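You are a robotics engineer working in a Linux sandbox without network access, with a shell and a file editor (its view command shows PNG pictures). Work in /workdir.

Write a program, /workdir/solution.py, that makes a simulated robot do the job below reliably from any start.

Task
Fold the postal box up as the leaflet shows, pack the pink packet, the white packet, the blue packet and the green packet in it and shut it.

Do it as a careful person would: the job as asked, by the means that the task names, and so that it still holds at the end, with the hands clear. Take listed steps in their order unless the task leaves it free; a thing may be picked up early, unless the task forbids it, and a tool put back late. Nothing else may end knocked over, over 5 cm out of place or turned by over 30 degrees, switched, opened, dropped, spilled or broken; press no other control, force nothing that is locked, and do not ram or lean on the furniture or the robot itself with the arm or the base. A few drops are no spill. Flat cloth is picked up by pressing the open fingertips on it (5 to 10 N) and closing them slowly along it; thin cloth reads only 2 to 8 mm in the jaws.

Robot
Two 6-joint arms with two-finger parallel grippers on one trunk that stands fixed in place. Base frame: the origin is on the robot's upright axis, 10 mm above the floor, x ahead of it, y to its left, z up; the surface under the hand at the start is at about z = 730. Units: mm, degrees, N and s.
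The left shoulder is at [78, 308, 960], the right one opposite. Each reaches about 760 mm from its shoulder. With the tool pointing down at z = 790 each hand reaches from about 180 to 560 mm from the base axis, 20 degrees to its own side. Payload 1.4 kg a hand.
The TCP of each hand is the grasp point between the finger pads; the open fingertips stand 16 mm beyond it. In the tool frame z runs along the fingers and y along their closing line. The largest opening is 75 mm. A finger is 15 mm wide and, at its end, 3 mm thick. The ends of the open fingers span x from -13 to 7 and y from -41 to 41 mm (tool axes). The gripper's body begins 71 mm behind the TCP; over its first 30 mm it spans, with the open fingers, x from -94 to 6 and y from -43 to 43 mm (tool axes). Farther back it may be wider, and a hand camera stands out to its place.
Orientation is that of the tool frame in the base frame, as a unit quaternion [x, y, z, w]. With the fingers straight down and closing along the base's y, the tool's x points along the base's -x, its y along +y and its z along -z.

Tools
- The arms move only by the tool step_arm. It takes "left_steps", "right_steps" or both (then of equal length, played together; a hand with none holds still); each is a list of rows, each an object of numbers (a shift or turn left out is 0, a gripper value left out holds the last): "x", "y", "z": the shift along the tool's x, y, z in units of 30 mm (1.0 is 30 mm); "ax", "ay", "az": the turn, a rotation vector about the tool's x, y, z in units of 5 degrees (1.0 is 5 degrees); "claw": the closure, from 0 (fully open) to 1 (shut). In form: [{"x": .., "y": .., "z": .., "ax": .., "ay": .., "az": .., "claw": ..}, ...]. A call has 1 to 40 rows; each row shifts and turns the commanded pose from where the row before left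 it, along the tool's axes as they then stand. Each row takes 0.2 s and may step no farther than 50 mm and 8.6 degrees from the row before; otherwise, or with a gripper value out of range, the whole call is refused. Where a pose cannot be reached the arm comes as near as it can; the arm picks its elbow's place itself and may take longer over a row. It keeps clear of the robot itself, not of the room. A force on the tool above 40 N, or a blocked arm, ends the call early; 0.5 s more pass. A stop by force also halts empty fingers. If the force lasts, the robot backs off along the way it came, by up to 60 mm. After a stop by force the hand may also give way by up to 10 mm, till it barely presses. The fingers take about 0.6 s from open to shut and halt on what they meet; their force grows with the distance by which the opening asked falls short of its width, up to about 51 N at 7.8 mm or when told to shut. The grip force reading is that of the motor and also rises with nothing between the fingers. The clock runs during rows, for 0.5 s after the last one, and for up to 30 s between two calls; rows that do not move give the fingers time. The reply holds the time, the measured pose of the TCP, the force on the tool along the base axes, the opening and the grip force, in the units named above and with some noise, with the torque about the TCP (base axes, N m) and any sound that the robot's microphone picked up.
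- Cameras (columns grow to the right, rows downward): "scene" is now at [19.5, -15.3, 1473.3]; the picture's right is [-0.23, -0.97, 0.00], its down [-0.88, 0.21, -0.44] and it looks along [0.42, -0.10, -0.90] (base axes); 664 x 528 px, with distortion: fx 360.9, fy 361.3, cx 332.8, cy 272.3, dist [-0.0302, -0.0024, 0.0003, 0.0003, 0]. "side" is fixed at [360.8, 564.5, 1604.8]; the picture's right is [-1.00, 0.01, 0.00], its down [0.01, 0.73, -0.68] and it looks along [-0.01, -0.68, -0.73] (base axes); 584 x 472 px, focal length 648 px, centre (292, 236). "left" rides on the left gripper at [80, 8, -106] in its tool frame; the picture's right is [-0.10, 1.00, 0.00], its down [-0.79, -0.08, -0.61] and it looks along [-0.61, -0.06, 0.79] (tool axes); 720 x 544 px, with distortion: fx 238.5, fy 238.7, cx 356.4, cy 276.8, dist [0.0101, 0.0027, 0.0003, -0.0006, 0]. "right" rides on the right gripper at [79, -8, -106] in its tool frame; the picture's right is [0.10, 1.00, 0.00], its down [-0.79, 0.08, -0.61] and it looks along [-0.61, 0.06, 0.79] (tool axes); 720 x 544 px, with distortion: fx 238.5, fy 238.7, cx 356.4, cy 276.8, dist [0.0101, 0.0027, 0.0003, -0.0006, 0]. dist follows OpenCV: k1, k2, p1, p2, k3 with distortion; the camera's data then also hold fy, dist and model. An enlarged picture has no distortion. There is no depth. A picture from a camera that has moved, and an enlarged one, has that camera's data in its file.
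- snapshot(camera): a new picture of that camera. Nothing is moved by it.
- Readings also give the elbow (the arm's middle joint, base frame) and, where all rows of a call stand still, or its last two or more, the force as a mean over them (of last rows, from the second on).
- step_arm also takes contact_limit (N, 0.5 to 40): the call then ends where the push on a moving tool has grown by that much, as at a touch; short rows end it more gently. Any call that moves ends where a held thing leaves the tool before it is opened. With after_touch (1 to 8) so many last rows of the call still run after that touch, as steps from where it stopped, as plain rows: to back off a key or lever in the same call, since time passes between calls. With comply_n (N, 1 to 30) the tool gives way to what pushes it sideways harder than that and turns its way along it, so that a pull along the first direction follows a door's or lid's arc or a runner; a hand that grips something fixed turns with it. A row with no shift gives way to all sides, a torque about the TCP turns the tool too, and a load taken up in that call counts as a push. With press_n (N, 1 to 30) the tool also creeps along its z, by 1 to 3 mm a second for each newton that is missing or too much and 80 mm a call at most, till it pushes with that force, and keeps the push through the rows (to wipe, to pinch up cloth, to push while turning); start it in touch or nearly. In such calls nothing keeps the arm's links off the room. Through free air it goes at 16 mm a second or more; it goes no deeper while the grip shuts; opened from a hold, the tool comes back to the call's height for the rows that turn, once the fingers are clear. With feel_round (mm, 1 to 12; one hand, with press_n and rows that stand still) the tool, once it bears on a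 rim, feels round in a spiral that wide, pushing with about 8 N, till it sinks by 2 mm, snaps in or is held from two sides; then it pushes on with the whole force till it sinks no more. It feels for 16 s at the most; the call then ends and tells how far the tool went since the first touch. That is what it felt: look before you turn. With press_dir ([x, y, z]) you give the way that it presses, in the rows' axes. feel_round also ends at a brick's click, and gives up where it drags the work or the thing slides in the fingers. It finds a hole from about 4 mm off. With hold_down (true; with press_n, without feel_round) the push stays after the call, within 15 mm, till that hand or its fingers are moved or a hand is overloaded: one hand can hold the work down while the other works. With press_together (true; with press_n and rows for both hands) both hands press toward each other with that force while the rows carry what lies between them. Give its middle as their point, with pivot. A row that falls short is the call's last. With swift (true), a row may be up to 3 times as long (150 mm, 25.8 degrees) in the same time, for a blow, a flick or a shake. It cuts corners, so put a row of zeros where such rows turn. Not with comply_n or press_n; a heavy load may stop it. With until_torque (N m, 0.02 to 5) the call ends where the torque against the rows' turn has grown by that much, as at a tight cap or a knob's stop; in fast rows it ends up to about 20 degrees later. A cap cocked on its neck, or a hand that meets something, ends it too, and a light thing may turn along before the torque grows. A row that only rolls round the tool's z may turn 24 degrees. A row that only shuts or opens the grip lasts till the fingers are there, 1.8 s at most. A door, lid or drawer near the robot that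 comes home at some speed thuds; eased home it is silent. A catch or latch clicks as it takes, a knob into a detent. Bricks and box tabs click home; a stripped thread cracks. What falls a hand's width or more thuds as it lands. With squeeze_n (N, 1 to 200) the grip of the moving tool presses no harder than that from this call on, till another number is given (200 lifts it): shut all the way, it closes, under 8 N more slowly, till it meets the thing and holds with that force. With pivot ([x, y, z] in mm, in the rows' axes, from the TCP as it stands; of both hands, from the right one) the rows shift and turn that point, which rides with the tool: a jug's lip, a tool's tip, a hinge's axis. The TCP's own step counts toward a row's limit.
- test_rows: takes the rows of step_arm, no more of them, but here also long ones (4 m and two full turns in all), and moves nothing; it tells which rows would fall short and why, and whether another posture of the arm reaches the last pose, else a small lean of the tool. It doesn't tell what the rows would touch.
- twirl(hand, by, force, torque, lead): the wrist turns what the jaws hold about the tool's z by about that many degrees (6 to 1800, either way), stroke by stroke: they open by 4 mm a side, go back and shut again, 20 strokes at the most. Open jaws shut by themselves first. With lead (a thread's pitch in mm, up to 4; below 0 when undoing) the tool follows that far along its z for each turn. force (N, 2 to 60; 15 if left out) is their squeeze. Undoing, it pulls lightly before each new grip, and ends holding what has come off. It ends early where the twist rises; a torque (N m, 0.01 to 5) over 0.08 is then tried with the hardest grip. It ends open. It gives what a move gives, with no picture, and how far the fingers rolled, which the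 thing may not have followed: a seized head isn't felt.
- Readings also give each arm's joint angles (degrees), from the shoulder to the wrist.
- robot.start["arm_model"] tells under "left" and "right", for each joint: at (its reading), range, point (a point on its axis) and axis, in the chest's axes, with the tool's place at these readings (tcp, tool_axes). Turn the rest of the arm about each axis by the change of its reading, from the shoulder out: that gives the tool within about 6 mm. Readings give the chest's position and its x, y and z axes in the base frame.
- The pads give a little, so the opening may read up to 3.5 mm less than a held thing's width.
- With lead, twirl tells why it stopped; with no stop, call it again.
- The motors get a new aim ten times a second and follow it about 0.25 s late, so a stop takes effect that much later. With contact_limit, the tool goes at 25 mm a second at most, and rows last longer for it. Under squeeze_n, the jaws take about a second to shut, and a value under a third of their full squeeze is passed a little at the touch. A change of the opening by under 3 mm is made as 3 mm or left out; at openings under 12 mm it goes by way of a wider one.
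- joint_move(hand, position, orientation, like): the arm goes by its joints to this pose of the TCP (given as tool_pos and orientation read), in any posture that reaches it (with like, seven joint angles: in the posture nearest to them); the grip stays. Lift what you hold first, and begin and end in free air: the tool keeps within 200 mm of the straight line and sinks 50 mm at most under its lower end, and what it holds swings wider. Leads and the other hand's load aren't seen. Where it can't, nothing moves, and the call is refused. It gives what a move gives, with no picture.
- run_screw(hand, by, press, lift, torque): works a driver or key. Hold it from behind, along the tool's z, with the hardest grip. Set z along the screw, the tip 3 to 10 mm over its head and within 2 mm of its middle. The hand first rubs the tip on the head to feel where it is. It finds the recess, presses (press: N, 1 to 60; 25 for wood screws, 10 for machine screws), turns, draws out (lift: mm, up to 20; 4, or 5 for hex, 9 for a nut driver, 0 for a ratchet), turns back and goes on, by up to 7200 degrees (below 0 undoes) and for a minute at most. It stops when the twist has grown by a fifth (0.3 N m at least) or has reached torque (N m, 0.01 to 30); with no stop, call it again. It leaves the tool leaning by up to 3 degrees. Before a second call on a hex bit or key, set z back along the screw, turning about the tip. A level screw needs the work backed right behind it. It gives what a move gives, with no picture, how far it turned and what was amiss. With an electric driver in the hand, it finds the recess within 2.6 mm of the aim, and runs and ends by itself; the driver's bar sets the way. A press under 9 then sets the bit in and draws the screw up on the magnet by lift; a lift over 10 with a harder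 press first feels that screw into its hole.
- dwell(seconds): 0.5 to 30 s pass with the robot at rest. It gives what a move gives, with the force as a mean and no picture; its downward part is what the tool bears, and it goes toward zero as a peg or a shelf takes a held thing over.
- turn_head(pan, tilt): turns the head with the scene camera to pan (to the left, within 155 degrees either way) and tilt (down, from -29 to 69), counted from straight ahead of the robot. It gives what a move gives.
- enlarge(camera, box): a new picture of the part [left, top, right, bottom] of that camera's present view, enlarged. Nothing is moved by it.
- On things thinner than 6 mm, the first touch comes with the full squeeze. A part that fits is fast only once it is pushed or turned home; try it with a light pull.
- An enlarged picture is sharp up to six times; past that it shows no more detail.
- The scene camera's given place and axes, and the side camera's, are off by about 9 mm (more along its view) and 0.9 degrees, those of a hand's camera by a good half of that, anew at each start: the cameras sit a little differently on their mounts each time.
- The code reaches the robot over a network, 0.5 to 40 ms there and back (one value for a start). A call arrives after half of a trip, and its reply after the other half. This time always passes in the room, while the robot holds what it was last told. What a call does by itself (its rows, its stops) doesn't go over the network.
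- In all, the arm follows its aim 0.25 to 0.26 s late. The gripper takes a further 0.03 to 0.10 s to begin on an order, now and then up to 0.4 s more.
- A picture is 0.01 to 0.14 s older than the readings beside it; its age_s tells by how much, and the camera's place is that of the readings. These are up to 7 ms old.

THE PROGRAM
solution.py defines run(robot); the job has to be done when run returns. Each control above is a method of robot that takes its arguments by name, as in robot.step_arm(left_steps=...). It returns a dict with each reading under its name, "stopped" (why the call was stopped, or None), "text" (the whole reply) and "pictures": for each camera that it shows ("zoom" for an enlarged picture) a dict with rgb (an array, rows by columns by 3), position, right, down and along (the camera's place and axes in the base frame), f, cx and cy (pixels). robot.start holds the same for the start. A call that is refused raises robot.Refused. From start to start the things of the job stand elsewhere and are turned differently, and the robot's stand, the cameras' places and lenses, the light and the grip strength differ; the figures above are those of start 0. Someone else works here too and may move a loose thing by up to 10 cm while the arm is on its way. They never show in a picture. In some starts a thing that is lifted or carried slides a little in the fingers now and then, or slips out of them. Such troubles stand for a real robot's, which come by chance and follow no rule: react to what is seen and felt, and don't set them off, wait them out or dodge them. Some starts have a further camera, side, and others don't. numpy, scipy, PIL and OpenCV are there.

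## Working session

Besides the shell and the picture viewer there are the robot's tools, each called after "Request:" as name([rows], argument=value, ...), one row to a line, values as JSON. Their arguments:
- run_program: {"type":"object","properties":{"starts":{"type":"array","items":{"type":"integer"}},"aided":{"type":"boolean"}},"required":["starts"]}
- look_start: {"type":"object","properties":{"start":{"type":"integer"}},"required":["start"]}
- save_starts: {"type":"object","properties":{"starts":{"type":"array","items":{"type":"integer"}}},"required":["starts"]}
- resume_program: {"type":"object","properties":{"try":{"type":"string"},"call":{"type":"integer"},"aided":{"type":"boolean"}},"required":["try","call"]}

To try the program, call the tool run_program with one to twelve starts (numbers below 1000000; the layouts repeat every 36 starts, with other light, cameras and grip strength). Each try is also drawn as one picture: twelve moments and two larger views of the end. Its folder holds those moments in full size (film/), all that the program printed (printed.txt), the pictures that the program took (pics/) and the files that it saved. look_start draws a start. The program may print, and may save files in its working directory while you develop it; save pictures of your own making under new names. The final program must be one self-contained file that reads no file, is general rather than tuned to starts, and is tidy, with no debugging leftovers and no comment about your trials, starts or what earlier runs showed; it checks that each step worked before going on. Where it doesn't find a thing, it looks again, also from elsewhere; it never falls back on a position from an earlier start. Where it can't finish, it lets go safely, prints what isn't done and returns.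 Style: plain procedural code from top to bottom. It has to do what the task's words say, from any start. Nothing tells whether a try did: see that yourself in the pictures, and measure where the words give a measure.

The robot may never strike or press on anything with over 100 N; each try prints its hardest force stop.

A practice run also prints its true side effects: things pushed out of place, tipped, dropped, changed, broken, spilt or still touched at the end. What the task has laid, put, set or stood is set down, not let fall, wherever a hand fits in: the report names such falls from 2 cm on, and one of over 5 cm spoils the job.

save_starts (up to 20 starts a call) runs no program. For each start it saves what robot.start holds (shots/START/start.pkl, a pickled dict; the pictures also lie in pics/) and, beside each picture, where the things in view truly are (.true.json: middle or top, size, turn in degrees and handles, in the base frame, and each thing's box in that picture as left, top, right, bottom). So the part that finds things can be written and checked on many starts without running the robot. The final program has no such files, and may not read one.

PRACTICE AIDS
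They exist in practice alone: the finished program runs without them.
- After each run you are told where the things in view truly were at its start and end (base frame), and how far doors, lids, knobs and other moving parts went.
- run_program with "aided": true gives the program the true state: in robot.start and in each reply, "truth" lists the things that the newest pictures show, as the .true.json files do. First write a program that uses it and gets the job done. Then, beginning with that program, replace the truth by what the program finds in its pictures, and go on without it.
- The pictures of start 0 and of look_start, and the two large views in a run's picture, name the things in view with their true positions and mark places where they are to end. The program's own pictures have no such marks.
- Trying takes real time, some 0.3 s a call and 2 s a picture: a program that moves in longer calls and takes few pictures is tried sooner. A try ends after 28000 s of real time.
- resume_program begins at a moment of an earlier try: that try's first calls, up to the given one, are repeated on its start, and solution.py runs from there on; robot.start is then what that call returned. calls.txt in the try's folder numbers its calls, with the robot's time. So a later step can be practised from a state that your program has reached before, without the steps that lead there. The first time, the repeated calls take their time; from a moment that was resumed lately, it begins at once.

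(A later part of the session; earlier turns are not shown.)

```bash
cd /workdir; cat src/c_camera.py src/d_move.py src/f_start.py
```

```text
# ---------------------------------------------------------------- pictures

def stated_pose(picture):
    """The camera's pose in the base frame, as the robot states it."""
    m = shift(picture["position"])
    axes = np.array([picture["right"], picture["down"], picture["along"]]).T
    m[:3, :3] = Rotation.from_matrix(axes).as_matrix()
    return m


def to_pixels(picture, points):
    """Pixels of points that are given in the camera's frame."""
    z = np.maximum(points[..., 2], 1)
    x, y = points[..., 0] / z, points[..., 1] / z
    if picture.get("dist") is not None:
        k1, k2, p1, p2, k3 = picture["dist"]
        r = np.minimum(x * x + y * y, 4)
        g = 1 + k1 * r + k2 * r * r + k3 * r ** 3
        x, y = (x * g + 2 * p1 * x * y + p2 * (r + 2 * x * x), y * g + p1 * (r + 2 * y * y) + 2 * p2 * x * y)
    return np.stack([picture["cx"] + picture["f"] * x, picture["cy"] + picture.get("fy", picture["f"]) * y], -1) - 0.5


def sample(image, pixels):
    """Image values at pixel positions of any shape; zero outside the image."""
    xy = np.clip(pixels, -1e4, 1e4).astype(np.float32)
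    grid = xy.reshape(-1, xy.shape[-2], 2)
    values = cv2.remap(image, grid[..., 0], grid[..., 1], cv2.INTER_LINEAR)
    return values.reshape(xy.shape[:-1] + image.shape[2:])


# Log ratios of red to green and of green to blue, counted from the table's; tolerance; least log brightness.
HUES = {"table": (0, 0, 0.15, -1.3), "card": (0.44, 0.17, 0.18, -1.5), "white": (0.24, -0.15, 0.13, -0.1),
        "pink": (0.72, -0.3, 0.28, -1.5), "blue": (-0.2, -0.7, 0.45, -1.5), "green": (-0.6, 0.38, 0.48, -1.5)}


def colour_maps(picture):
    """A mask for each of the hues, and how much redder than the table each pixel is."""
    rgb = cv2.GaussianBlur(picture["rgb"].astype(np.float32), (0, 0), 0.8) + 2
    logs = np.log(np.dstack([rgb[..., :2] / rgb[..., 1:], rgb[..., 1]]))
    green = (logs[..., 1] - logs[..., 0] > 0.25) & (logs[..., 0] < -0.1) & (logs[..., 2] > 3)
    table = np.median(logs[green], 0) if green.mean() > 0.02 else np.float32([-0.25, 0.14, 4.4])
    red, yellow, light = np.moveaxis(logs - table, -1, 0)
    maps = {name: np.float32((np.hypot(red - a, yellow - b) < spread) & (light > least))
            for name, (a, b, spread, least) in HUES.items()}
    return {**maps, "redness": rgb[..., 0] - np.exp(table[0]) * rgb[..., 1], "light": light}


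def free_edges(poses):
    """Numbers of the edge frames that a camera at the origin sees against what lies beyond the box."""
    frames = poses[EDGE_PANEL] @ EDGES
    across = unit(np.cross(frames[:, :3, 0], frames[:, :3, 3]))
    across *= np.sign((across * frames[:, :3, 1]).sum(1))[:, None]
    return np.flatnonzero(np.all([np.isinf(panel_hits(poses, frames[:, :3, 3] + d * across)).all(0) for d in (2.5, 5, 8)], 0))


def trace_rim(picture, maps, poses, edges, reach):
    """Where card meets table near those edges. Gives their panels, their points in the flat blank, the pixels
    found and the outward normals there."""
    frames = poses[EDGE_PANEL[edges]] @ EDGES[edges]
    along, outward, normal, middle = np.moveaxis(frames[:, :3], -1, 0)
    half = -CARD / 2 * np.sign((middle * normal).sum(1))[:, None]
    points = middle + half * normal
    at = to_pixels(picture, points)
    out = unit((to_pixels(picture, points + along) - at)[:, ::-1] * [1, -1])
    out *= np.sign(((to_pixels(picture, points + outward) - at) * out).sum(1))[:, None]
    thick = np.maximum(((to_pixels(picture, middle - half * normal) - at) * out).sum(1), 0)
    steps = np.arange(-reach, reach + 0.1, 0.5)
    n = out[:, None]
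    line = at[:, None] + steps[:, None] * n
    drop = sample(maps["redness"], line - 0.75 * n) - sample(maps["redness"], line + 0.75 * n)
    fits = (sample(maps["card"], line - 2.5 * n) > 0.9) & (sample(maps["table"], line + (3 + thick[:, None, None]) * n) > 0.9)
    score = drop * fits * (1 - 0.5 * np.abs(steps) / reach)
    i = np.arange(len(at))
    j = np.clip(score.argmax(1), 1, len(steps) - 2)
    for _ in range(2):
        j = np.clip(j + (drop[i, j + 1] > drop[i, j]) - (drop[i, j - 1] > drop[i, j]).astype(int), 1, len(steps) - 2)
    peak = (drop[i, j + 1] - drop[i, j - 1]) / (2 * drop[i, j] - drop[i, j + 1] - drop[i, j - 1] + 1e-6)
    found = at + (steps[j] + 0.25 * np.clip(peak, -1, 1))[:, None] * out
    good = (score[i, j] > 1.5) & (points[:, 2] > 20)
    return EDGE_PANEL[edges][good], (EDGES[edges, :, 3] + half * (0, 0, 1, 0))[good], found[good], out[good]


def rim_errors(picture, poses, traced):
    panels, points, found, out = traced
    return ((to_pixels(picture, (poses[panels] @ points[..., None])[:, :3, 0]) - found) * out).sum(1)


def fit_view(picture, view, reaches=(40, 30, 20, 12, 8, 5, 4)):
    """Refine view (box to camera) by the panels that still lie flat; also gives the rim that agrees with it."""
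    maps, poses = colour_maps(picture), pose_stack(EYE, S["folds"])
    edges = free_edges(view @ poses)
    edges = edges[poses[EDGE_PANEL[edges], 2, 2] > 0.9995]
    for reach in reaches:
        traced = trace_rim(picture, maps, view @ poses, edges, reach)
        fit = least_squares(lambda x: np.r_[rim_errors(picture, motion(x) @ view @ poses, traced), x * reach / 40],
                            np.zeros(6), loss="cauchy", f_scale=reach / 8, max_nfev=15)
        view = motion(fit.x) @ view
    agree = np.abs(rim_errors(picture, view @ poses, traced)) < 0.7
    return view, tuple(part[agree] for part in traced)


def hand_camera(hand, q, cal=None):
    """True pose of a hand's camera in the table frame."""
    cal = S["cal"][hand] if cal is None else cal
    return true_frames(hand, q, cal)[-1] @ S["mount"][hand] @ motion(cal[18:24])


def fit_arm(hand, sights):
    """Calibrate an arm from (joint readings, picture, traced rim, panel poses) of several views."""
    qs = np.array([sight[0] for sight in sights])

    def errors(x):
        cameras = inv(hand_camera(hand, qs + np.c_[x[24:] * 0.12, np.zeros((len(qs), 5))],
                                  CAL_MEAN + CAL_SPREAD * x[:24]))
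        return np.concatenate([rim_errors(picture, camera @ poses, traced) / 0.6
                               for camera, (_, picture, traced, poses) in zip(cameras, sights)] + [x])

    fit = least_squares(errors, np.r_[(S["cal"][hand] - CAL_MEAN) / CAL_SPREAD, np.zeros(len(qs))], method="lm")
    S["cal"][hand] = CAL_MEAN + CAL_SPREAD * fit.x[:24]
    return 0.6 * np.sqrt(np.mean(fit.fun[:-len(fit.x)] ** 2))


# ---------------------------------------------------------------- finding things with the scene camera

def search(picture, layers, points, weights, guesses, spread):
    """The flat pose, near one of the guesses (x, y, yaw), at which the points best agree with the layers of a
    picture, each point having a weight for each layer. Also gives the agreement."""
    rng = np.random.default_rng(0)
    layers = np.atleast_3d(cv2.GaussianBlur(np.dstack(layers), (0, 0), 1))
    for shrink in 0.65 ** np.arange(8):
        scores = np.concatenate([
            sample(layers, to_pixels(picture, carry(inv(S["scene"]) @ flat_pose(*some.T), points))).reshape(len(some), -1)
            @ np.ravel(weights) for some in np.array_split(guesses, len(guesses) // 500 + 1)])
        best = guesses[np.argsort(-scores)[:12]]
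        guesses = np.vstack([best, *best + rng.normal(size=(25, len(best), 3)) * spread * shrink])
    return flat_pose(*best[0]), scores.max()


def search_box(picture, maps, guesses):
    points = grid(np.arange(-420, 250, 18), np.arange(-216, 217, 18), [CARD])
    view = inv(S["scene"]) @ S["box"]
    inside = np.isfinite(panel_hits(pose_stack(view, S["folds"]), carry(view, points))).any(0)
    near = ndimage.binary_dilation(inside.reshape(-1, 25), iterations=2).ravel()
    return search(picture, [maps["card"] - maps["table"]], points[near], (2 * inside[near] - 1) / near.sum(), guesses, (15, 15, 5))


def search_packet(picture, maps, name):
    """A packet is a block of its colour with a white label on top, and table or card around it."""
    half = np.array(PACKETS[name]) / 2
    points = grid(np.arange(-55, 56, 5), np.arange(-45, 46, 5), [half[2]])
    beyond = (np.abs(points[:, :2]) - half[:2]).max(1)
    label = (np.abs(points[:, :2]) < (17, 12)).all(1)
    body, ring = (beyond < 0) & ~label, (beyond > 3) & (beyond < 18)
    points[label, 2] *= 2
    weights = np.c_[body / body.sum() - ring / ring.sum(), 0.5 * label / label.sum(), ring / ring.sum() - body / body.sum()]
    spots = grid(np.arange(190, 900, 10), np.arange(-700, 700, 10), [half[2]])
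    ground = maps["table"] + maps["card"]
    pixels = to_pixels(picture, carry(inv(S["scene"]), spots))
    blob = sample(cv2.blur(maps[name] - ground, (15, 15)) + cv2.blur(ground - maps[name], (45, 45)), pixels)
    guesses = np.vstack([grid([x], [y], np.arange(0, 180, 20)) for x, y, _ in spots[np.argsort(-blob)[:80]]])
    return search(picture, [maps[name], maps["white"], ground], points, weights / 2.5, guesses, (4, 4, 9))


def search_leaflet(picture, maps):
    """The leaflet is a board of 420 by 305 mm that leans back from its lower edge and faces the robot."""
    points = grid(np.arange(-262.5, 263, 21), np.r_[-40, -25, -8, 8, 25, 40:300:35], [0])
    board = (np.abs(points[:, 0]) < 210) & (points[:, 1] > 0)
    points[points[:, 1] > 0] = carry(turn(0, 60), points[points[:, 1] > 0])
    guesses = grid(np.arange(150, 900, 35), np.arange(-750, 750, 35), np.arange(-150, -29, 12))
    guesses[:, 2] += np.degrees(np.arctan2(guesses[:, 1], guesses[:, 0]))
    weights = np.c_[1 - 2 * board, 0.3 * board, 2 * board] / np.where(board, board.sum(), (~board).sum())[:, None]
    drawings = np.minimum(cv2.blur(maps["card"], (25, 25)), cv2.blur(maps["white"], (25, 25)))
    return search(picture, [maps["table"], maps["white"] + maps["card"], drawings], points, weights,
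                  guesses[norm(guesses[:, :2], axis=1) < 900], (15, 15, 5))
# ---------------------------------------------------------------- moving

def read_tcp(reply, hand):
    m = shift(reply[hand + "_tool_pos"])
    m[:3, :3] = Rotation.from_quat(reply[hand + "_orientation"]).as_matrix()
    return m


def take_readings(reply):
    """Note joint angles (sharpened by the finer position reading) and openings."""
    S["reply"] = reply
    S["clicks"] = S.get("clicks", 0) + reply["text"].count("click")
    for hand in SIDE:
        q = np.delete(reply[hand + "_joint angles"], 2)
        places = (foot(hand) @ arm_frames(hand, q + np.vstack([np.zeros(6), 0.01 * np.eye(6)]))[-1])[:, :3, 3]
        slope = (places[1:] - places[0]).T / 0.01
        miss = reply[hand + "_tool_pos"] - places[0]
        S["q"][hand] = q + slope.T @ np.linalg.solve(slope @ slope.T + 2 * np.eye(3), miss)
        S["width"][hand] = reply[hand + "_width"]


def step_row(a, b):
    x = unmotion(inv(a) @ b) / [30, 30, 30, 5, 5, 5]
    return dict(zip(("x", "y", "z", "ax", "ay", "az"), map(float, x)))


def play(hand, path, jaws=None, carrying=False, **options):
    """Send a hand along a list of joint aims, one row each. False if it was stopped on the way."""
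    poses = [S["aim"][hand]]
    for tcp in foot(hand) @ arm_frames(hand, path)[-1]:
        poses += between(poses[-1], tcp, 45, 8)
    grips = [{}] * len(poses)
    if jaws is not None:
        widths = np.interp(np.linspace(0, 1, len(poses)), np.linspace(0, 1, np.size(jaws)), np.ravel(jaws))
        grips = [{"claw": float(np.clip(1 - width / 75, 0, 1))} for width in widths]
    todo = list(zip(poses, grips))[1:]
    resumed = 0
    while todo:
        todo[:1] = [(pose, todo[0][1]) for pose in between(S["aim"][hand], todo[0][0], 46, 8.2)]
        part = todo[:40]
        starts = [S["aim"][hand]] + [pose for pose, _ in part]
        rows = [{**step_row(start, pose), **grip} for start, (pose, grip) in zip(starts, part)]
        reply = S["robot"].step_arm(**{hand + "_steps": rows}, **options)
        take_readings(reply)
        if not reply["stopped"] and "out of reach" not in reply["text"]:
            S["aim"][hand], todo = part[-1][0], todo[40:]
            continue
        log("STOPPED", reply["stopped"])
        S["aim"] = {arm: read_tcp(reply, arm) for arm in SIDE}
        S["unsure"] = set(SIDE)
        # Card that stops touching both fingers also ends a call; that is no reason to give up.
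        left_at = re.search(r"row (\d+).*left the tool", reply["stopped"] or "")
        resumed += 1
        if carrying or not left_at or resumed > 4:
            return False
        todo = todo[min(int(left_at.group(1)), len(part)) - 1:]
    return True


def aimed_joints(hand):
    return arm_joints(hand, inv(foot(hand)) @ S["aim"][hand])


def aimed_tip(hand):
    return tip_pose(hand, aimed_joints(hand))


# The joints are springs with friction: N m per degree, and degrees that each trails its aim.
STIFFNESS = np.array([1.4, 1.4, 1.4, 0.175, 0.175, 0.175])
TRAIL = np.array([0.25, 0.8, 0.7, 0.45, 0.5, 0.45])
MOST_LEAD = np.array([4, 4, 4, 12, 12, 4])


def force_lead(hand, q, force, spot=(0, 0, 0)):
    """How far the aims must lead joint angles q for the hand to push with force at that spot of it."""
    tips = tip_pose(hand, q[:, None] + np.vstack([np.zeros(6), 0.01 * np.eye(6)]))
    places = tips[..., :3, 3] + (tips[..., :3, :3] * np.reshape(spot, (-1, 1, 1, 3))).sum(-1)
    levers = (places[:, 1:] - places[:, :1]) / np.radians(0.01) / 1000
    return (levers * np.reshape(force, (-1, 1, 3))).sum(-1) / STIFFNESS


def follow(hand, path, force=(0, 0, 0), spot=(0, 0, 0), lead=0.0, **options):
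    """Take the joints along path, making up for friction, with the fingertips pushing with force."""
    path = np.asarray(path)
    change = np.diff(np.vstack([S["want"][hand], path]), axis=0)
    change[0] = path[0] - S["q"][hand]
    aims = path + TRAIL * np.tanh(change / 0.08) + force_lead(hand, path, force, spot) + lead
    if len(aims) == 1:
        aims = np.nan_to_num(np.linspace(aimed_joints(hand) - aims[0], 0, 4)[1:]) + aims
    S["want"][hand] = path[-1]
    done = play(hand, np.clip(aims, JOINT_LOW + 0.5, JOINT_HIGH - 0.5), **options)
    if not done:
        S["want"][hand] = S["q"][hand]
    return done


def slide(hand, tips, step=10.0, force=(0, 0, 0), **options):
    """Take the fingertips in straight lines through the given poses, step mm a row."""
    poses = [tip_pose(hand, S["want"][hand])]
    for tip in np.reshape(tips, (-1, 4, 4)):
        poses += between(poses[-1], tip, step, min(6.0, step))
    path = tip_joints(hand, poses[1:])
    path = path[np.isfinite(path).all(1)]
    return len(path) > 0 and follow(hand, path, force, **options)


def set_jaws(hand, width, squeeze_n=200):
    row = {"claw": float(np.clip(1 - width / 75, 0, 1))}
    take_readings(S["robot"].step_arm(**{hand + "_steps": [row, {}]}, squeeze_n=squeeze_n))
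# ---------------------------------------------------------------- getting to know the place

def wake(robot):
    """Take the first readings and swing both arms up and out of the scene camera's view."""
    start = robot.start
    S.clear()
    S.update(robot=robot, q={}, width={}, unsure=set(), packets={}, obstacles=[], folds=dict.fromkeys(CREASES, 0.0),
             table_z=735.0, cal=dict.fromkeys(SIDE, CAL_MEAN), aim={hand: read_tcp(start, hand) for hand in SIDE})
    S["mount"] = {hand: inv(S["aim"][hand]) @ stated_pose(start["pictures"][hand]) for hand in SIDE}
    take_readings(start)
    S["want"] = dict(S["q"])
    for hand in SIDE:
        raised = np.r_[S["q"][hand][0], PARKED[1:]]
        follow(hand, np.vstack([joint_line(S["q"][hand], raised, 4)[1:], joint_line(raised, PARKED, 4)[1:]]))
    robot.turn_head(pan=0, tilt=62)


def scene_picture():
    S["scene_picture"] = S["robot"].snapshot(camera="scene")["pictures"]["scene"]
    return S["scene_picture"]


def box_picture():
    """An enlarged picture of the part of the scene camera's view that holds the box."""
    height, width = S["scene_picture"]["rgb"].shape[:2]
    frames = pose_stack(inv(S["scene"]) @ S["box"], S["folds"])[EDGE_PANEL] @ EDGES
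    pixels = to_pixels(S["scene_picture"], frames[:, :3, 3])
    half = np.array([width, height]) / 2 * min(((np.ptp(pixels, axis=0) + 36) / (width, height)).max(), 0.95)
    middle = np.clip((pixels.min(0) + pixels.max(0)) / 2, half + 1, (width - 2, height - 2) - half)
    return S["robot"].enlarge(camera="scene", box=np.r_[middle - half, middle + half].astype(int).tolist())["pictures"]["zoom"]


def find_blank():
    """Find the flat blank. It also tells how high over the table the scene camera is, and how it is tilted."""
    for pan in (0, -20, 20):
        S["robot"].turn_head(pan=pan, tilt=62)
        picture = scene_picture()
        stated = stated_pose(picture)
        S["scene"], S["box"] = shift(0, 0, -S["table_z"]) @ stated, EYE
        S["box"], agreement = search_box(picture, colour_maps(picture),
                                         grid(np.arange(200, 700, 40), np.arange(-480, 481, 40), np.arange(0, 360, 15)))
        log("blank", agreement * 100)
        if agreement > 0.35:
            view, _ = fit_view(box_picture(), inv(S["scene"]) @ S["box"], (24, 16, 10, 6, 4, 3))
            scene = turn(2, flat_numbers(stated @ view)[2]) @ inv(view)
            S["table_z"] = stated[2, 3] - scene[2, 3]
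            scene[:2, 3] = stated[:2, 3]
            S["scene"], S["box"] = scene, scene @ view
            return
    raise GiveUp("the flat box is not in sight")


def map_table(picture, maps):
    """Find the leaflet, the table's edge, and whatever else is in the way on the table."""
    leaflet, _ = search_leaflet(picture, maps)
    S["obstacles"] = [(leaflet @ turn(0, 60) @ shift(0, 152, -60), (210, 152, 60))]
    cells, view = MAP.reshape(-1, 3), inv(S["scene"])
    green = ndimage.binary_opening(sample(maps["table"], to_pixels(picture, carry(view, MAP))) > 0.5)
    # The line of sight to each cell, as a string of balls.
    sights = np.insert(cells + (S["scene"][:3, 3] - cells) * np.r_[0, 0.02, 0.1:0.8:0.05][:, None, None], 3, 18, -1)
    work = np.any([block_gaps(sights[:2], *block).min(0) < 0 for block in work_blocks().values()], 0).reshape(green.shape)
    hidden = np.any([ball_gaps(sights[2:], robot_balls(hand, S["q"][hand], 75)[:BODY + 8]).min(0) < 15 for hand in SIDE]
                    + [block_gaps(sights, *trunk_blocks()[0]).min(0) < 0], 0).reshape(green.shape)
    parts, _ = ndimage.label(green | work)
    free = parts == np.bincount(parts[work]).argmax()
    table = cv2.fillConvexPoly(np.zeros(free.shape, np.uint8), cv2.convexHull(cv2.findNonZero(np.uint8(free))), 1) > 0
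    S["table"] = 10 * (ndimage.distance_transform_edt(table) - ndimage.distance_transform_edt(~table))
    things = (S["table"] > 25) & ~(green | work | hidden)
    things |= (block_gaps(sights[0], leaflet @ shift(0, 97, 0), (192, 79, 1)) < 0).reshape(free.shape)
    S["clear"] = 10 * ndimage.distance_transform_edt(~things)


def view_poses(hand):
    """Joint angles from which a hand's camera sees the blank: as unlike each other as can be."""
    rng = np.random.default_rng(0)
    middle = S["box"][:3, 3]
    toward = np.degrees(np.arctan2(*(middle - foot(hand)[:3, 3])[1::-1]))
    lean, roll, spin, x, y, far = rng.uniform((-45, -40, -100, -130, -150, 180), (25, 40, 100, 130, 150, 290), (1200, 6)).T
    lies = turn(2, toward) @ turn(1, lean) @ turn(0, roll) @ turn(2, spin) @ turn(1, 180)
    tips = shift(middle + np.c_[x, y, 0 * x]) @ lies @ shift(np.outer(far, (0.3, 0, -0.95)) - (80, 0, -122))
    qs = tip_joints(hand, tips[(lies[:, 2] @ (0.3, 0, -0.95, 0) > 0.6) & (tips[:, 2, 3] > 55)])
    qs = qs[(joint_room(qs) > 5) & (qs[:, 2] > 40)]
    qs = qs[spare_room(robot_balls(hand, qs, 0), work_blocks()) > 40]
    chosen = [PARKED]
    for _ in range(min(11, len(qs))):
        chosen.append(qs[cdist(qs, chosen, "seuclidean", V=qs.var(0) + 1).min(1).argmax()])
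    return sorted(chosen[1:], key=lambda q: q[5])


def calibrate(hand):
    """Learn where an arm's fingertips truly are from how its camera sees the blank's rim."""
    sights = []
    set_jaws(hand, 0)
    for q in view_poses(hand):
        if find_way(hand, q) is None:
            continue
        travel(hand, q)
        take_readings(S["robot"].dwell(seconds=0.5))
        picture = S["robot"].snapshot(camera=hand)["pictures"][hand]
        view, traced = fit_view(picture, inv(hand_camera(hand, S["q"][hand])) @ S["box"])
        before = S["cal"][hand]
        sights.append((S["q"][hand], picture, traced, pose_stack(S["box"], S["folds"])))
        if len(traced[0]) < 70 or (rms := fit_arm(hand, sights)) > 0.6:
            S["cal"][hand] = before
            sights.pop()
    park(hand)
    log("cal", hand, len(sights), locals().get("rms", 0) * 100)
    return len(sights) >= 6


# ---------------------------------------------------------------- keeping track of the work

def fit_box(picture, maps, reaches):
    """Refine the box's place, and a little its folds, by its outline against the table.
    Gives the share of that outline which agrees."""
    names, known = list(CREASES), np.array(list(S["folds"].values()))
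    view = inv(S["scene"]) @ S["box"]

    def poses(x):
        return pose_stack(view @ flat_pose(*x[:3]), dict(zip(names, known + x[3:])))

    x, edges = np.zeros(3 + len(names)), free_edges(pose_stack(view, S["folds"]))
    trust = np.r_[0.02, 0.02, 0.05, np.where(known > 3, 0.25, 3)]
    for reach in reaches:
        traced = trace_rim(picture, maps, poses(x), edges, reach)
        x = least_squares(lambda x: np.r_[np.arcsinh(rim_errors(picture, poses(x), traced) * 8 / reach), x * trust],
                          x, loss="soft_l1", max_nfev=6).x
    S["box"] = S["box"] @ flat_pose(*x[:3])
    return np.sum(np.abs(rim_errors(picture, poses(x), traced)) < 1.5) / len(edges)


def look(*moved):
    """Park the arms, and measure where the box stands and how far the named creases are folded."""
    park(*SIDE)
    picture = box_picture()
    true_look(picture, moved)
    maps = colour_maps(picture)
    S["box"], agreement = search_box(picture, maps, flat_numbers(S["box"]) + grid((-20, 0, 20), (-20, 0, 20), (-6, 0, 6)))
    share = fit_box(picture, maps, (14, 8, 5, 4))
    after_look(agreement, share)


def look_at_packets():
    park(*SIDE)
    picture = scene_picture()
    maps = colour_maps(picture)
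    for name in PACKETS:
        pose, agreement = search_packet(picture, maps, name)
        if agreement > 0.58:
            S["packets"][name] = pose
        else:
            log("packet unseen", name, agreement * 100)
```

```bash
cd /workdir; cat src/e_room.py src/i_pack.py src/j_arrange.py src/k_job.py
```

```text
# ---------------------------------------------------------------- room to move

# The robot as balls: (link, x, y, z, radius) for the arm, (x, y, z, radius) from the fingertips for the hand.
ARM_BALLS = [(1, 0, 0, 20, 50), (1, 0, 0, 105, 45), (1, 0, 0, 185, 45), (1, 0, 0, 264, 58), (2, 50, 0, 55, 52),
             (2, 115, 0, 60, 40), (2, 180, 0, 60, 38), (2, 245, 0, 60, 46), (3, 37, 0, 25, 40),
             (3, 74, 0, 60, 42), (3, 74, 0, 0, 38)]
PALM_BALLS = np.array([(-44, 0, -150, 31), (-44, 0, -122, 31), (-83, 0, -118, 18),
                       (10, 0, -138, 14), (45, 0, -138, 16), (87, 0, -136, 26)]
                      + [(x, y, -95, 19) for x in (-80, -44, -7) for y in (-30, 0, 30)], float)
BODY = len(ARM_BALLS) + len(PALM_BALLS)


def list_finger_balls():
    balls = []
    for depth in (1, 7, 14, 22, 31, 41, 52, 64, 76):
        radius = np.interp(depth, (0, 28, 70), (1, 3, 12))
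        back = np.interp(depth, (0, 48, 60, 68), (-5, -48, -65, -92)) + radius
        for x in np.linspace(7 - radius, back, int((7 - radius - back) / (7 + radius)) + 2):
            balls += [(x, radius, -depth, radius), (x, -radius, -depth, radius)]
    return np.array(balls)


FINGER_BALLS = list_finger_balls()
OUTER_BALLS = np.r_[3:BODY, BODY + np.flatnonzero(np.isin(FINGER_BALLS[:, 2], (-1, -41, -76)))]
PARKED = np.array([-45, 0, 85, 82, 90, 0.0])


def placed(pose, balls):
    centres = balls[..., :3] @ np.swapaxes(pose[..., :3, :3], -1, -2) + pose[..., None, :3, 3]
    return np.concatenate([centres, np.broadcast_to(balls[..., 3:], centres.shape[:-1] + (1,))], -1)


def finger_balls(width):
    return FINGER_BALLS + np.sign(FINGER_BALLS) * [0, 0.5, 0, 0] * np.asarray(width, float)[..., None, None]


def robot_balls(hand, q, width):
    """All balls of one arm, in the table frame: the first BODY of them are not fingers."""
    frames = true_frames(hand, q)
    tip = frames[-1] @ TIP
    return np.concatenate([placed(frames[ball[0]], np.array([ball[1:]], float)) for ball in ARM_BALLS]
                          + [placed(tip, PALM_BALLS), placed(tip, finger_balls(width))], -2)


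def block_gaps(balls, pose, half):
    """Distance of each ball from a block with that middle pose and those half sizes."""
    beyond = np.abs((balls[..., :3] - pose[..., None, :3, 3]) @ pose[..., :3, :3]) - half
    outside = np.maximum(beyond, 0)
    return np.sqrt((outside * outside).sum(-1)) + np.minimum(beyond.max(-1), 0) - balls[..., 3]


def ball_gaps(balls, others):
    """Distance of each ball from the nearest of the others."""
    others = others.reshape(-1, 4)
    gaps = cdist(balls.reshape(-1, 4)[:, :3], others[:, :3]) - others[:, 3]
    return gaps.min(1).reshape(balls.shape[:-1]) - balls[..., 3]


MAP = grid(np.arange(-200, 1000, 10), np.arange(-900, 900, 10), [0]).reshape(120, 180, 3)


def read_map(name, points):
    """How far points lie within the table's edge ("table"), or from what else stands on it ("clear")."""
    cells = np.clip(np.rint((points[..., :2] - MAP[0, 0, :2]) / 10).astype(int), 0, (119, 179))
    return S[name][cells[..., 0], cells[..., 1]]


def trunk_blocks():
    """The robot's shoulder plate and the mast of its head."""
    return [(shift(40, 0, 830 - S["table_z"]), (120, 430, 30)), (shift(-30, 0, 1200 - S["table_z"]), (50, 40, 350))]


def panel_blocks(box, folds):
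    blocks = {}
    for name, pose in panel_poses(box, folds).items():
        outline = np.array(PANELS[name][3])
        low, high = outline.min(0), outline.max(0)
        blocks[name] = (pose @ shift(*(low + high) / 2, CARD / 2), np.r_[(high - low) / 2, CARD / 2])
    return blocks


def work_blocks(box=None, folds=None):
    """The box's panels and the packets, as they are or as they would be."""
    blocks = panel_blocks(S["box"] if box is None else box, {**S["folds"], **(folds or {})})
    for name, pose in S["packets"].items():
        blocks[name] = (pose @ shift(0, 0, PACKETS[name][2] / 2), np.array(PACKETS[name]) / 2)
    return blocks


def spare_room(balls, blocks, touch=()):
    """Millimetres to spare for each pose of an arm. Its fingers may meet what touch names."""
    near = balls[..., 4:, :]
    own = norm(balls[..., 11:, None, :3] - balls[..., None, :3, :3], axis=-1).min(-1) - balls[..., 11:, 3] - 55
    spare = [own.min(-1)] + [block_gaps(near, *block).min(-1) - 8 for block in trunk_blocks() + S["obstacles"]]
    gaps = {name: block_gaps(near, *block) for name, block in blocks.items()}
    gaps["table"] = near[..., 2] - near[..., 3]
    for name, gap in gaps.items():
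        spare.append(1.5 * gap[..., :BODY - 4].min(-1) - 3)
        if name not in touch:
            spare.append(3 * gap[..., BODY - 4:].min(-1) - 3)
    return np.min(spare, axis=0)


def joint_line(a, b, step):
    return np.linspace(a, b, int(np.abs((b - a) * [1, 1, 1, 0.7, 0.6, 0.6]).max() / step) + 2)


def find_way(hand, goal, bulk=0.0):
    """Joint waypoints that take an arm to goal through free air, or None. Its load stands out by bulk."""
    blocks, other = work_blocks(), OTHER[hand]
    others = robot_balls(other, np.array([S["q"][other], aimed_joints(other)]), S["width"][other])

    def spare(path):
        balls = robot_balls(hand, path, S["width"][hand])
        balls[:, BODY:BODY + 8, 3] += bulk
        return np.minimum(spare_room(balls, blocks), ball_gaps(balls, others).min(-1) - 15)

    def free(a, b):
        path = joint_line(a, b, 1.5)
        from_ends = np.abs(path[:, None] - ends).max(-1)
        return (spare(path) > np.minimum((at_ends - 2 + 0.7 * from_ends).min(-1), 18)).all()

    ends = np.array([S["q"][hand], goal])
    at_ends = spare(ends)
    if free(*ends):
        return [goal]
    rng = np.random.default_rng(0)
    trees = [[ends[0]]], [[ends[1]]]
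    for k in range(400):
        grown, facing = trees[k % 2], trees[1 - k % 2]
        branch = grown[rng.integers(len(grown))]
        q = branch[-1] + rng.uniform(0.3, 1.5) * rng.normal([0, -10, -6, 8, 0, 0], [8, 6, 8, 12, 8, 12])
        if joint_room(q) > 2 and q[1] > -35 and free(branch[-1], q):
            grown.append(branch + [q])
            for rest in sorted(facing, key=lambda way: norm(way[-1] - q))[:2] + facing[-1:]:
                if free(q, rest[-1]):
                    return (grown[-1] + rest[::-1])[::1 - 2 * (k % 2)][1:]
    return None


def travel(hand, goal, bulk=0.0):
    """Take an arm to joint angles goal through free air."""
    for _ in range(3):
        way = find_way(hand, goal, bulk)
        if way is None:
            break
        way = [S["q"][hand]] + way
        if follow(hand, np.vstack([joint_line(a, b, 5)[1:] for a, b in zip(way, way[1:])])):
            return
    raise GiveUp(f"the {hand} arm finds no free way")


def park(*hands):
    for hand in hands:
        if np.abs(S["want"][hand] - PARKED).max() > 1:
            travel(hand, PARKED)
        if hand in S["unsure"]:
            # A stop leaves the commanded pose only roughly known; a joint move sets it anew.
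            S["aim"][hand] = aim = foot(hand) @ arm_frames(hand, PARKED)[-1]
            take_readings(S["robot"].joint_move(hand=hand, position=aim[:3, 3].tolist(), like=np.insert(PARKED, 2, 0).tolist(),
                                                orientation=Rotation.from_matrix(aim[:3, :3]).as_quat().tolist()))
            S["unsure"].remove(hand)


# A move is a dict: hand, tips (fingertip poses in the box frame, the first in free air), widths,
# forces (box frame), touch, cost, and the folds or box poses that it brings about on the way.

def make_move(hand, tips, widths, touch, cost, forces=(0, 0, 0), **more):
    return dict(hand=hand, tips=np.array(tips), widths=np.broadcast_to(widths, len(tips)), touch=touch, cost=cost,
                forces=np.broadcast_to(forces, (len(tips), 3)), **more)


def within_reach(hand, moves, most):
    """That hand's moves which its joints allow, the most promising first."""
    own = [move for move in moves if move["hand"] == hand]
    for poses in (slice(2, 3), slice(None)):
        if not own:
            return []
        paths = tip_joints(hand, S["box"] @ np.array([move["tips"][poses] for move in own]))
        rooms = joint_room(paths).min(1)
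        good = (rooms > 2) & (np.abs(np.diff(paths, axis=1)) < 100).all((1, 2))
        own = [move for move, ok in zip(own, good) if ok]
    found = [{**move, "path": path, "score": min(2 * room, 30) - move["cost"]}
             for move, path, room in zip(own, paths[good], rooms[good])]
    return sorted(found, key=lambda move: -move["score"])[:most]


def with_room(moves):
    """Those of one hand's like moves that have room, each with its millimetres to spare and the balls it sweeps."""
    if not moves:
        return []
    hand, count = moves[0]["hand"], len(moves[0]["tips"])
    path, widths, forces = (np.concatenate([move[key] for move in moves]) for key in ("path", "widths", "forces"))
    folds = {name: np.concatenate([np.broadcast_to(move["folds"][name], count) for move in moves])
             for name in moves[0].get("folds") or ()}
    boxes = np.concatenate([move["boxes"] for move in moves]) if "boxes" in moves[0] else EYE
    aims = path + force_lead(hand, path, forces @ S["box"][:3, :3].T)
    balls, aimed = robot_balls(hand, path, widths), robot_balls(hand, aims, widths)[:, OUTER_BALLS]
    spares = np.min([spare_room(balls, work_blocks(S["box"] @ boxes, folds), moves[0]["touch"]),
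                     block_gaps(aimed[:, 1:], *trunk_blocks()[0]).min(1) - 8,
                     10 * np.minimum(aims - JOINT_LOW - [0, 0, 15, 0, 5, 0], JOINT_HIGH - [0, 0, 0, 0, 5, 0] - aims).min(1),
                     np.where(forces[:, 2] < -5, read_map("table", balls[:, BODY]) - 20, 30)], 0).reshape(-1, count).min(1)
    swept = np.stack([balls[:, OUTER_BALLS], aimed], 1).reshape(len(moves), count, -1, 4)
    return [{**move, "spare": min(spare, 30), "balls": own} for move, spare, own in zip(moves, spares, swept) if spare > 0]


def choose(moves, holds=None):
    """The best move, with the best of the holds for the other hand under "hold". None if nothing fits."""
    best = {"score": -np.inf}
    for hand in SIDE:
        own = within_reach(hand, moves, 240)
        helps = with_room(within_reach(OTHER[hand], holds, 300)) if own and holds else []
        if holds and not helps:
            continue
        costs, spares = np.reshape([(30 - hold["score"], hold["spare"]) for hold in helps], (-1, 2)).T
        held = np.array([hold["balls"][-1] for hold in helps])
        ceiling = (spares - costs).max() if holds else 30
        while own and own[0]["score"] + ceiling > best["score"] + 3:
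            for move in with_room(own[:20]):
                scores = move["score"] + (np.minimum(move["spare"], spares) - costs if holds else np.r_[move["spare"]])
                hopeful = np.flatnonzero(scores > best["score"])
                if holds and len(hopeful):
                    gaps = ball_gaps(held[hopeful, 4::3], move["balls"][1::3, 4:len(OUTER_BALLS)]).min(1) - 15
                    hopeful = hopeful[(gaps > 0) & (move["score"] + gaps - costs[hopeful] > best["score"])]
                    gaps = ball_gaps(held[hopeful], move["balls"]).min(1) - 15
                    scores[hopeful] = np.minimum(scores[hopeful], move["score"] + gaps - costs[hopeful])
                    hopeful = hopeful[gaps > 0]
                if len(hopeful):
                    i = hopeful[scores[hopeful].argmax()]
                    best = {**move, "score": scores[i], "hold": helps[i] if holds else None}
            own = own[20:]
    return best if "hand" in best else None


def begin_move(move):
    """Bring the hand, with the right opening, to the move's first pose."""
    hand = move["hand"]
    if abs(S["width"][hand] - move["widths"][0]) > 2:
        set_jaws(hand, move["widths"][0])
    goal = tip_joints(hand, S["box"] @ move["tips"][0])
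    travel(hand, goal if joint_room(goal) > -3 else move["path"][0])


def go_through(move, first, last, step=4.0, **options):
    """Play the move's poses first to last, with its forces, step mm a row."""
    tips, forces, widths = [], [], []
    for i in range(first, last + 1):
        part = between(move["tips"][max(i - 1, 0)], move["tips"][i], step, min(step, 6))
        tips += part
        forces += list(np.linspace(move["forces"][max(i - 1, 0)], move["forces"][i], len(part) + 1)[1:])
        widths += list(np.linspace(move["widths"][max(i - 1, 0)], move["widths"][i], len(part) + 1)[1:])
    path = tip_joints(move["hand"], S["box"] @ np.array(tips))
    if not np.isfinite(path).all():
        return False
    options.setdefault("jaws", widths)
    return follow(move["hand"], path, np.array(forces) @ S["box"][:3, :3].T,
                  np.outer(widths, (0, move.get("finger", 0) / 2, 0)), **options)
# ---------------------------------------------------------------- the packets

SLOTS = [flat_pose(x, y, 90) for x in (-46, 24) for y in (-44, 44)]


def is_packed(name):
    return (np.abs((inv(S["box"]) @ S["packets"][name])[:2, 3]) < (85, 100)).all()


def carry_moves(name, goals):
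    """Take a packet by its long sides and set it down at one of the goals (box frame)."""
    start = inv(S["box"]) @ S["packets"][name]
    width = PACKETS[name][1]
    moves = []
    for heading, lean, roll, skew in product((0, 180), (-42, -28, -14, 0, 15, 28, 38), (0, -14, 14), (0, -18, 18)):
        grip = shift(0, 0, 4 + abs(roll) * 0.55 + 4 * (lean > 30)) @ turn(0, roll) @ pointing(heading, lean) @ shift(lean / 8, 0, 0)
        grip[2, 3] -= lean / 8 * np.sin(np.radians(lean))
        take = start @ turn(2, skew) @ grip
        for hand, goal, flip in product(SIDE, goals, (0, 180)):
            put = goal @ turn(2, flip) @ grip
            tips = shift(np.outer((50, 0, 85, 85, 0, 0, 70), (0, 0, 1))) @ np.array([take] * 3 + [put] * 4)
            moves.append(make_move(hand, tips, (75, 75, width, width, width, width + 14, width + 14), ("table", "floor", name),
                                   abs(lean + 5) / 4 + abs(roll) + abs(skew) * 0.8, goal=goal, name=name))
    return moves


def carry_packet(move):
    hand, name = move["hand"], move["name"]
    park(OTHER[hand])
    begin_move(move)
    go_through(move, 1, 1, 8)
    set_jaws(hand, 0, squeeze_n=6)
    go_through(move, 2, 2, 10, jaws=0, carrying=True)
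    del S["packets"][name]
    travel(hand, move["path"][3], 28)
    go_through(move, 4, 4, 8, jaws=0, carrying=True)
    set_jaws(hand, move["widths"][5])
    go_through(move, 6, 6, 10)
    S["packets"][name] = S["box"] @ move["goal"]
# ---------------------------------------------------------------- making room

# Both arms reach round a box that stands about here, midway between them and across the way they face.
HANDY = np.array([430.0, 10.0, 78.0])


def outline_at(boxes):
    """Points along the edges of the box's panels, for each of those box poses."""
    return carry(np.reshape(boxes, (-1, 4, 4)), (pose_stack(EYE, S["folds"])[EDGE_PANEL] @ EDGES)[::5, :3, 3])


def standing_room(boxes):
    """Millimetres that the box has to spare at each pose: from other things, the robot and the table's edge."""
    points = outline_at(boxes)
    gaps = np.minimum(read_map("clear", points) - 18, np.where(points[..., 2] > 25, points[..., 0] - 175, 99))
    return np.minimum(gaps.min(1), read_map("table", carry(boxes, [(0, 0, 0), (-70, 0, 0)])).min(1) - 65)


def way_to(goal):
    return np.array([S["box"]] + between(S["box"], goal, 25, 5))


def packets_in_way(goal):
    """The packets that the box would meet on its way to goal, or that would leave the fingers no room there."""
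    points = outline_at(way_to(goal))[..., :2]
    gaps = {name: norm(points - pose[:2, 3], axis=-1) for name, pose in S["packets"].items() if not is_packed(name)}
    return [name for name, gap in gaps.items() if gap.min() < 52 or gap[-1].min() < 75]


def best_place(plan):
    """The box pose at which plan() rates best once the packets are out of the way, and that rating."""
    here, packets = S["box"], S["packets"]
    places = HANDY + grid(np.arange(-100, 161, 20), np.arange(-200, 161, 20), np.arange(-48, 25, 6))
    places = np.vstack([flat_numbers(here), places[standing_room(flat_pose(*places.T)) > 0]])
    boxes, scaled = flat_pose(*places.T), places * (1, 0.6, 3)
    corners = read_map("table", carry(boxes, grid((-90, 90), (-105, 105), [0]))).min(1)
    costs = 0.15 * np.maximum(10 - corners, 0) + 0.04 * norm(scaled - HANDY * (1, 0.6, 3), axis=1)
    ratings, untried = {}, np.full(len(places), 200.0)
    while len(ratings) < 36 and untried.max() > 0:
        best = max(ratings, key=ratings.get, default=0)
        pull = 4 * costs if len(ratings) < 22 or ratings[best] < -50 else norm(scaled - scaled[best], axis=1) * 0.8
        i = np.where(untried > 0, untried - pull, -np.inf).argmax() if ratings else 0
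        room = standing_room(way_to(boxes[i]))
        untried[i] = 0
        if room.min() >= min(room[0], 0):
            untried = np.minimum(untried, norm(scaled - scaled[i], axis=1))
            cost = costs[i] + 2 * len(packets_in_way(boxes[i])) + 4 * (i > 0)
            S["box"], S["packets"] = boxes[i], {}
            move = plan()
            S["box"], S["packets"] = here, packets
            ratings[i] = move["score"] - cost if move else -99
            if ratings[i] > 36:
                break
    best = max(ratings, key=ratings.get)
    log("place", places[best], ratings[best], len(ratings), "overhang", -corners[best])
    return boxes[best], ratings[best] + costs[0]


def set_aside(name, goal):
    """Put a packet down where the box can go to goal, and be worked on, without meeting it."""
    spots = MAP[(S["table"] > 55) & (S["clear"] > 58) & (MAP[..., 0] > 250)]
    others = [pose[:3, 3] for other, pose in S["packets"].items() if other != name]
    way = way_to(goal)
    swept, handy = (cdist(spots, np.vstack([outline_at(boxes).reshape(-1, 3) * (1, 1, 0),
                                            *carry(boxes, grid(np.arange(-300, 100, 50), (-40, 40), [0]))])).min(1)
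                    for boxes in (way, np.array([goal, flat_pose(*HANDY)])))
    free = (swept > 58) & (cdist(spots, outline_at(goal)[0] * (1, 1, 0)).min(1) > 80) & (cdist(spots, others).min(1) > 92)
    moves = []
    for hand in SIDE:
        out = spots - foot(hand)[:3, 3] * (1, 1, 0)
        costs = np.where(free, np.interp(norm(out, axis=1), (200, 300, 540, 660, 700), (40, 0, 0, 25, 99))
                         + np.interp(handy, (50, 160), (25, 0)), np.inf)
        for _ in range(5):
            i = costs.argmin()
            if costs[i] < 90:
                place = inv(S["box"]) @ flat_pose(*spots[i, :2], np.degrees(np.arctan2(out[i, 1], out[i, 0])))
                moves += [{**move, "cost": move["cost"] + costs[i]} for move in carry_moves(name, [place]) if move["hand"] == hand]
            costs[norm(spots - spots[i], axis=1) < 60] = np.inf
    move = choose(moves)
    log("aside", name, flat_numbers(S["packets"][name]), move and (move["hand"], flat_numbers(S["box"] @ move["goal"]), round(move["score"])))
    if move:
        carry_packet(move)
        look_at_packets()
    return bool(move)


def move_box(goal):
    """Clear the way and tow the box to goal by one of its standing walls, if need be in stages."""
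    for _ in range(10):
        look_at_packets()
        if not any(set_aside(name, goal) for name in packets_in_way(goal)):
            break
    walls = [name for name in ("left side", "right side", "front") if S["folds"][name] > 70]
    for _ in range(4):
        way = inv(S["box"]) @ way_to(goal)
        if norm(flat_numbers(way[-1]) * (1, 1, 3)) < 12:
            break
        move = next(filter(None, (choose(tow_moves(walls, way[1:int(share * len(way)) + 2])) for share in (1, 0.6, 0.3))), None)
        log("tow", flat_numbers(S["box"]), move and (move["hand"], flat_numbers(S["box"] @ move["boxes"][-1]), round(move["score"])), packets_in_way(goal))
        if move:
            tow(move)
            look()


def arrange(plan, fair=25):
    """The move that plan() chooses. Where it finds none that rates fair, the box is first given a better place."""
    move = plan()
    for _ in range(3):
        if move and move["score"] > fair:
            break
        goal, rating = best_place(plan)
        if rating < (move["score"] + 4 if move else -50):
            break
        move_box(goal)
        move, fair = plan(), min(fair, rating - 10)
    if not move:
        raise GiveUp("the arms find no room for the next step")
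    return move
# ---------------------------------------------------------------- the job, step by step

LOCKED = {"front": 90, "top": 78, "inner": 102, "left side": 89, "right side": 89, "left front ear": 90, "right front ear": 90}


def springs_back_to(bent):
    """About where a crease comes to rest after it was bent that far."""
    return max(0.6 * (bent - 13), 0)


def survey(robot):
    wake(robot)
    find_blank()
    if robot.start.get("truth") is not None: S["T"] = S["box"] @ inv(gather([])[1])
    look_at_packets()
    map_table(S["scene_picture"], colour_maps(S["scene_picture"]))
    for hand in SIDE:
        calibrate(hand)


def fold_up(name, wanted):
    """With one hand, lift a panel off the table and over-bend it until it stays at the wanted angle."""
    for _ in range(8):
        now = S["folds"][name]
        if now > wanted - 4:
            return
        if now < 31:
            moves = lift_moves(name, 44, (0, -25, 25))
            move = arrange(lambda: choose(moves))
            lift(move)
        else:
            moves = nip_moves(name, min(wanted / 0.6 + 16, 172), (0, -25, 25))
            move = arrange(lambda: choose(moves))
            nip(move)
        S["folds"][name] = springs_back_to(move["folds"][name].max())
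        look(name, *["top"] * (name == "inner"))
    raise GiveUp(f"the {name} does not stay up")


def fold_ear(name):
    for _ in range(4):
        if S["folds"][name] > 72:
            return
        angles = np.linspace(S["folds"][name], 160, 10)
        up = np.sign(crease_frame(name)[2, 0])
        moves = push_moves(name, {name: angles}, crease_moment(name, angles) / 36, [(2 * up, 36), (10 * up, 36)], (0, 0.5))
        holds = floor_holds(grid((-170, -50, 50, 120), (-40, 40)), 12)
        push(arrange(lambda: choose(moves, holds)))
        S["folds"][name] = springs_back_to(155)
        look(name, PANELS[name][0])
    raise GiveUp(f"the {name} does not stay in")


def fold_sides():
    """The side that is easier to reach comes first; the box can then be towed by it."""
    ratings = {name: (choose(lift_moves(name, 44, (0, -25, 25))) or {"score": -99})["score"] for name in ("right side", "left side")}
    for name in sorted(ratings, key=ratings.get, reverse=True):
        fold_up(name, 80)


def fold_front():
    holds = floor_holds(grid((-55, -25), (-40, 0, 40)), 20)
    fold_up("inner", 62)
    checkpoint("inner")
    for _ in range(S.get("tries", 6)):
        if S["folds"]["front"] < 25:
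            moves = raise_moves()
            raise_front(arrange(lambda: choose(moves, holds), 15))
            S["folds"].update(front=38, top=28)
        else:
            checkpoint("raised")
            moves = roll_moves()
            roll_front(arrange(lambda: choose(moves, holds), 12))
            S["folds"].update(LOCKED if S["clicks"] else {"front": 50, "top": 35, "inner": 63})
        look("front", "top", "inner")
        if S["folds"]["front"] > 82:
            return
    raise GiveUp("the front wall's tabs do not lock")
```

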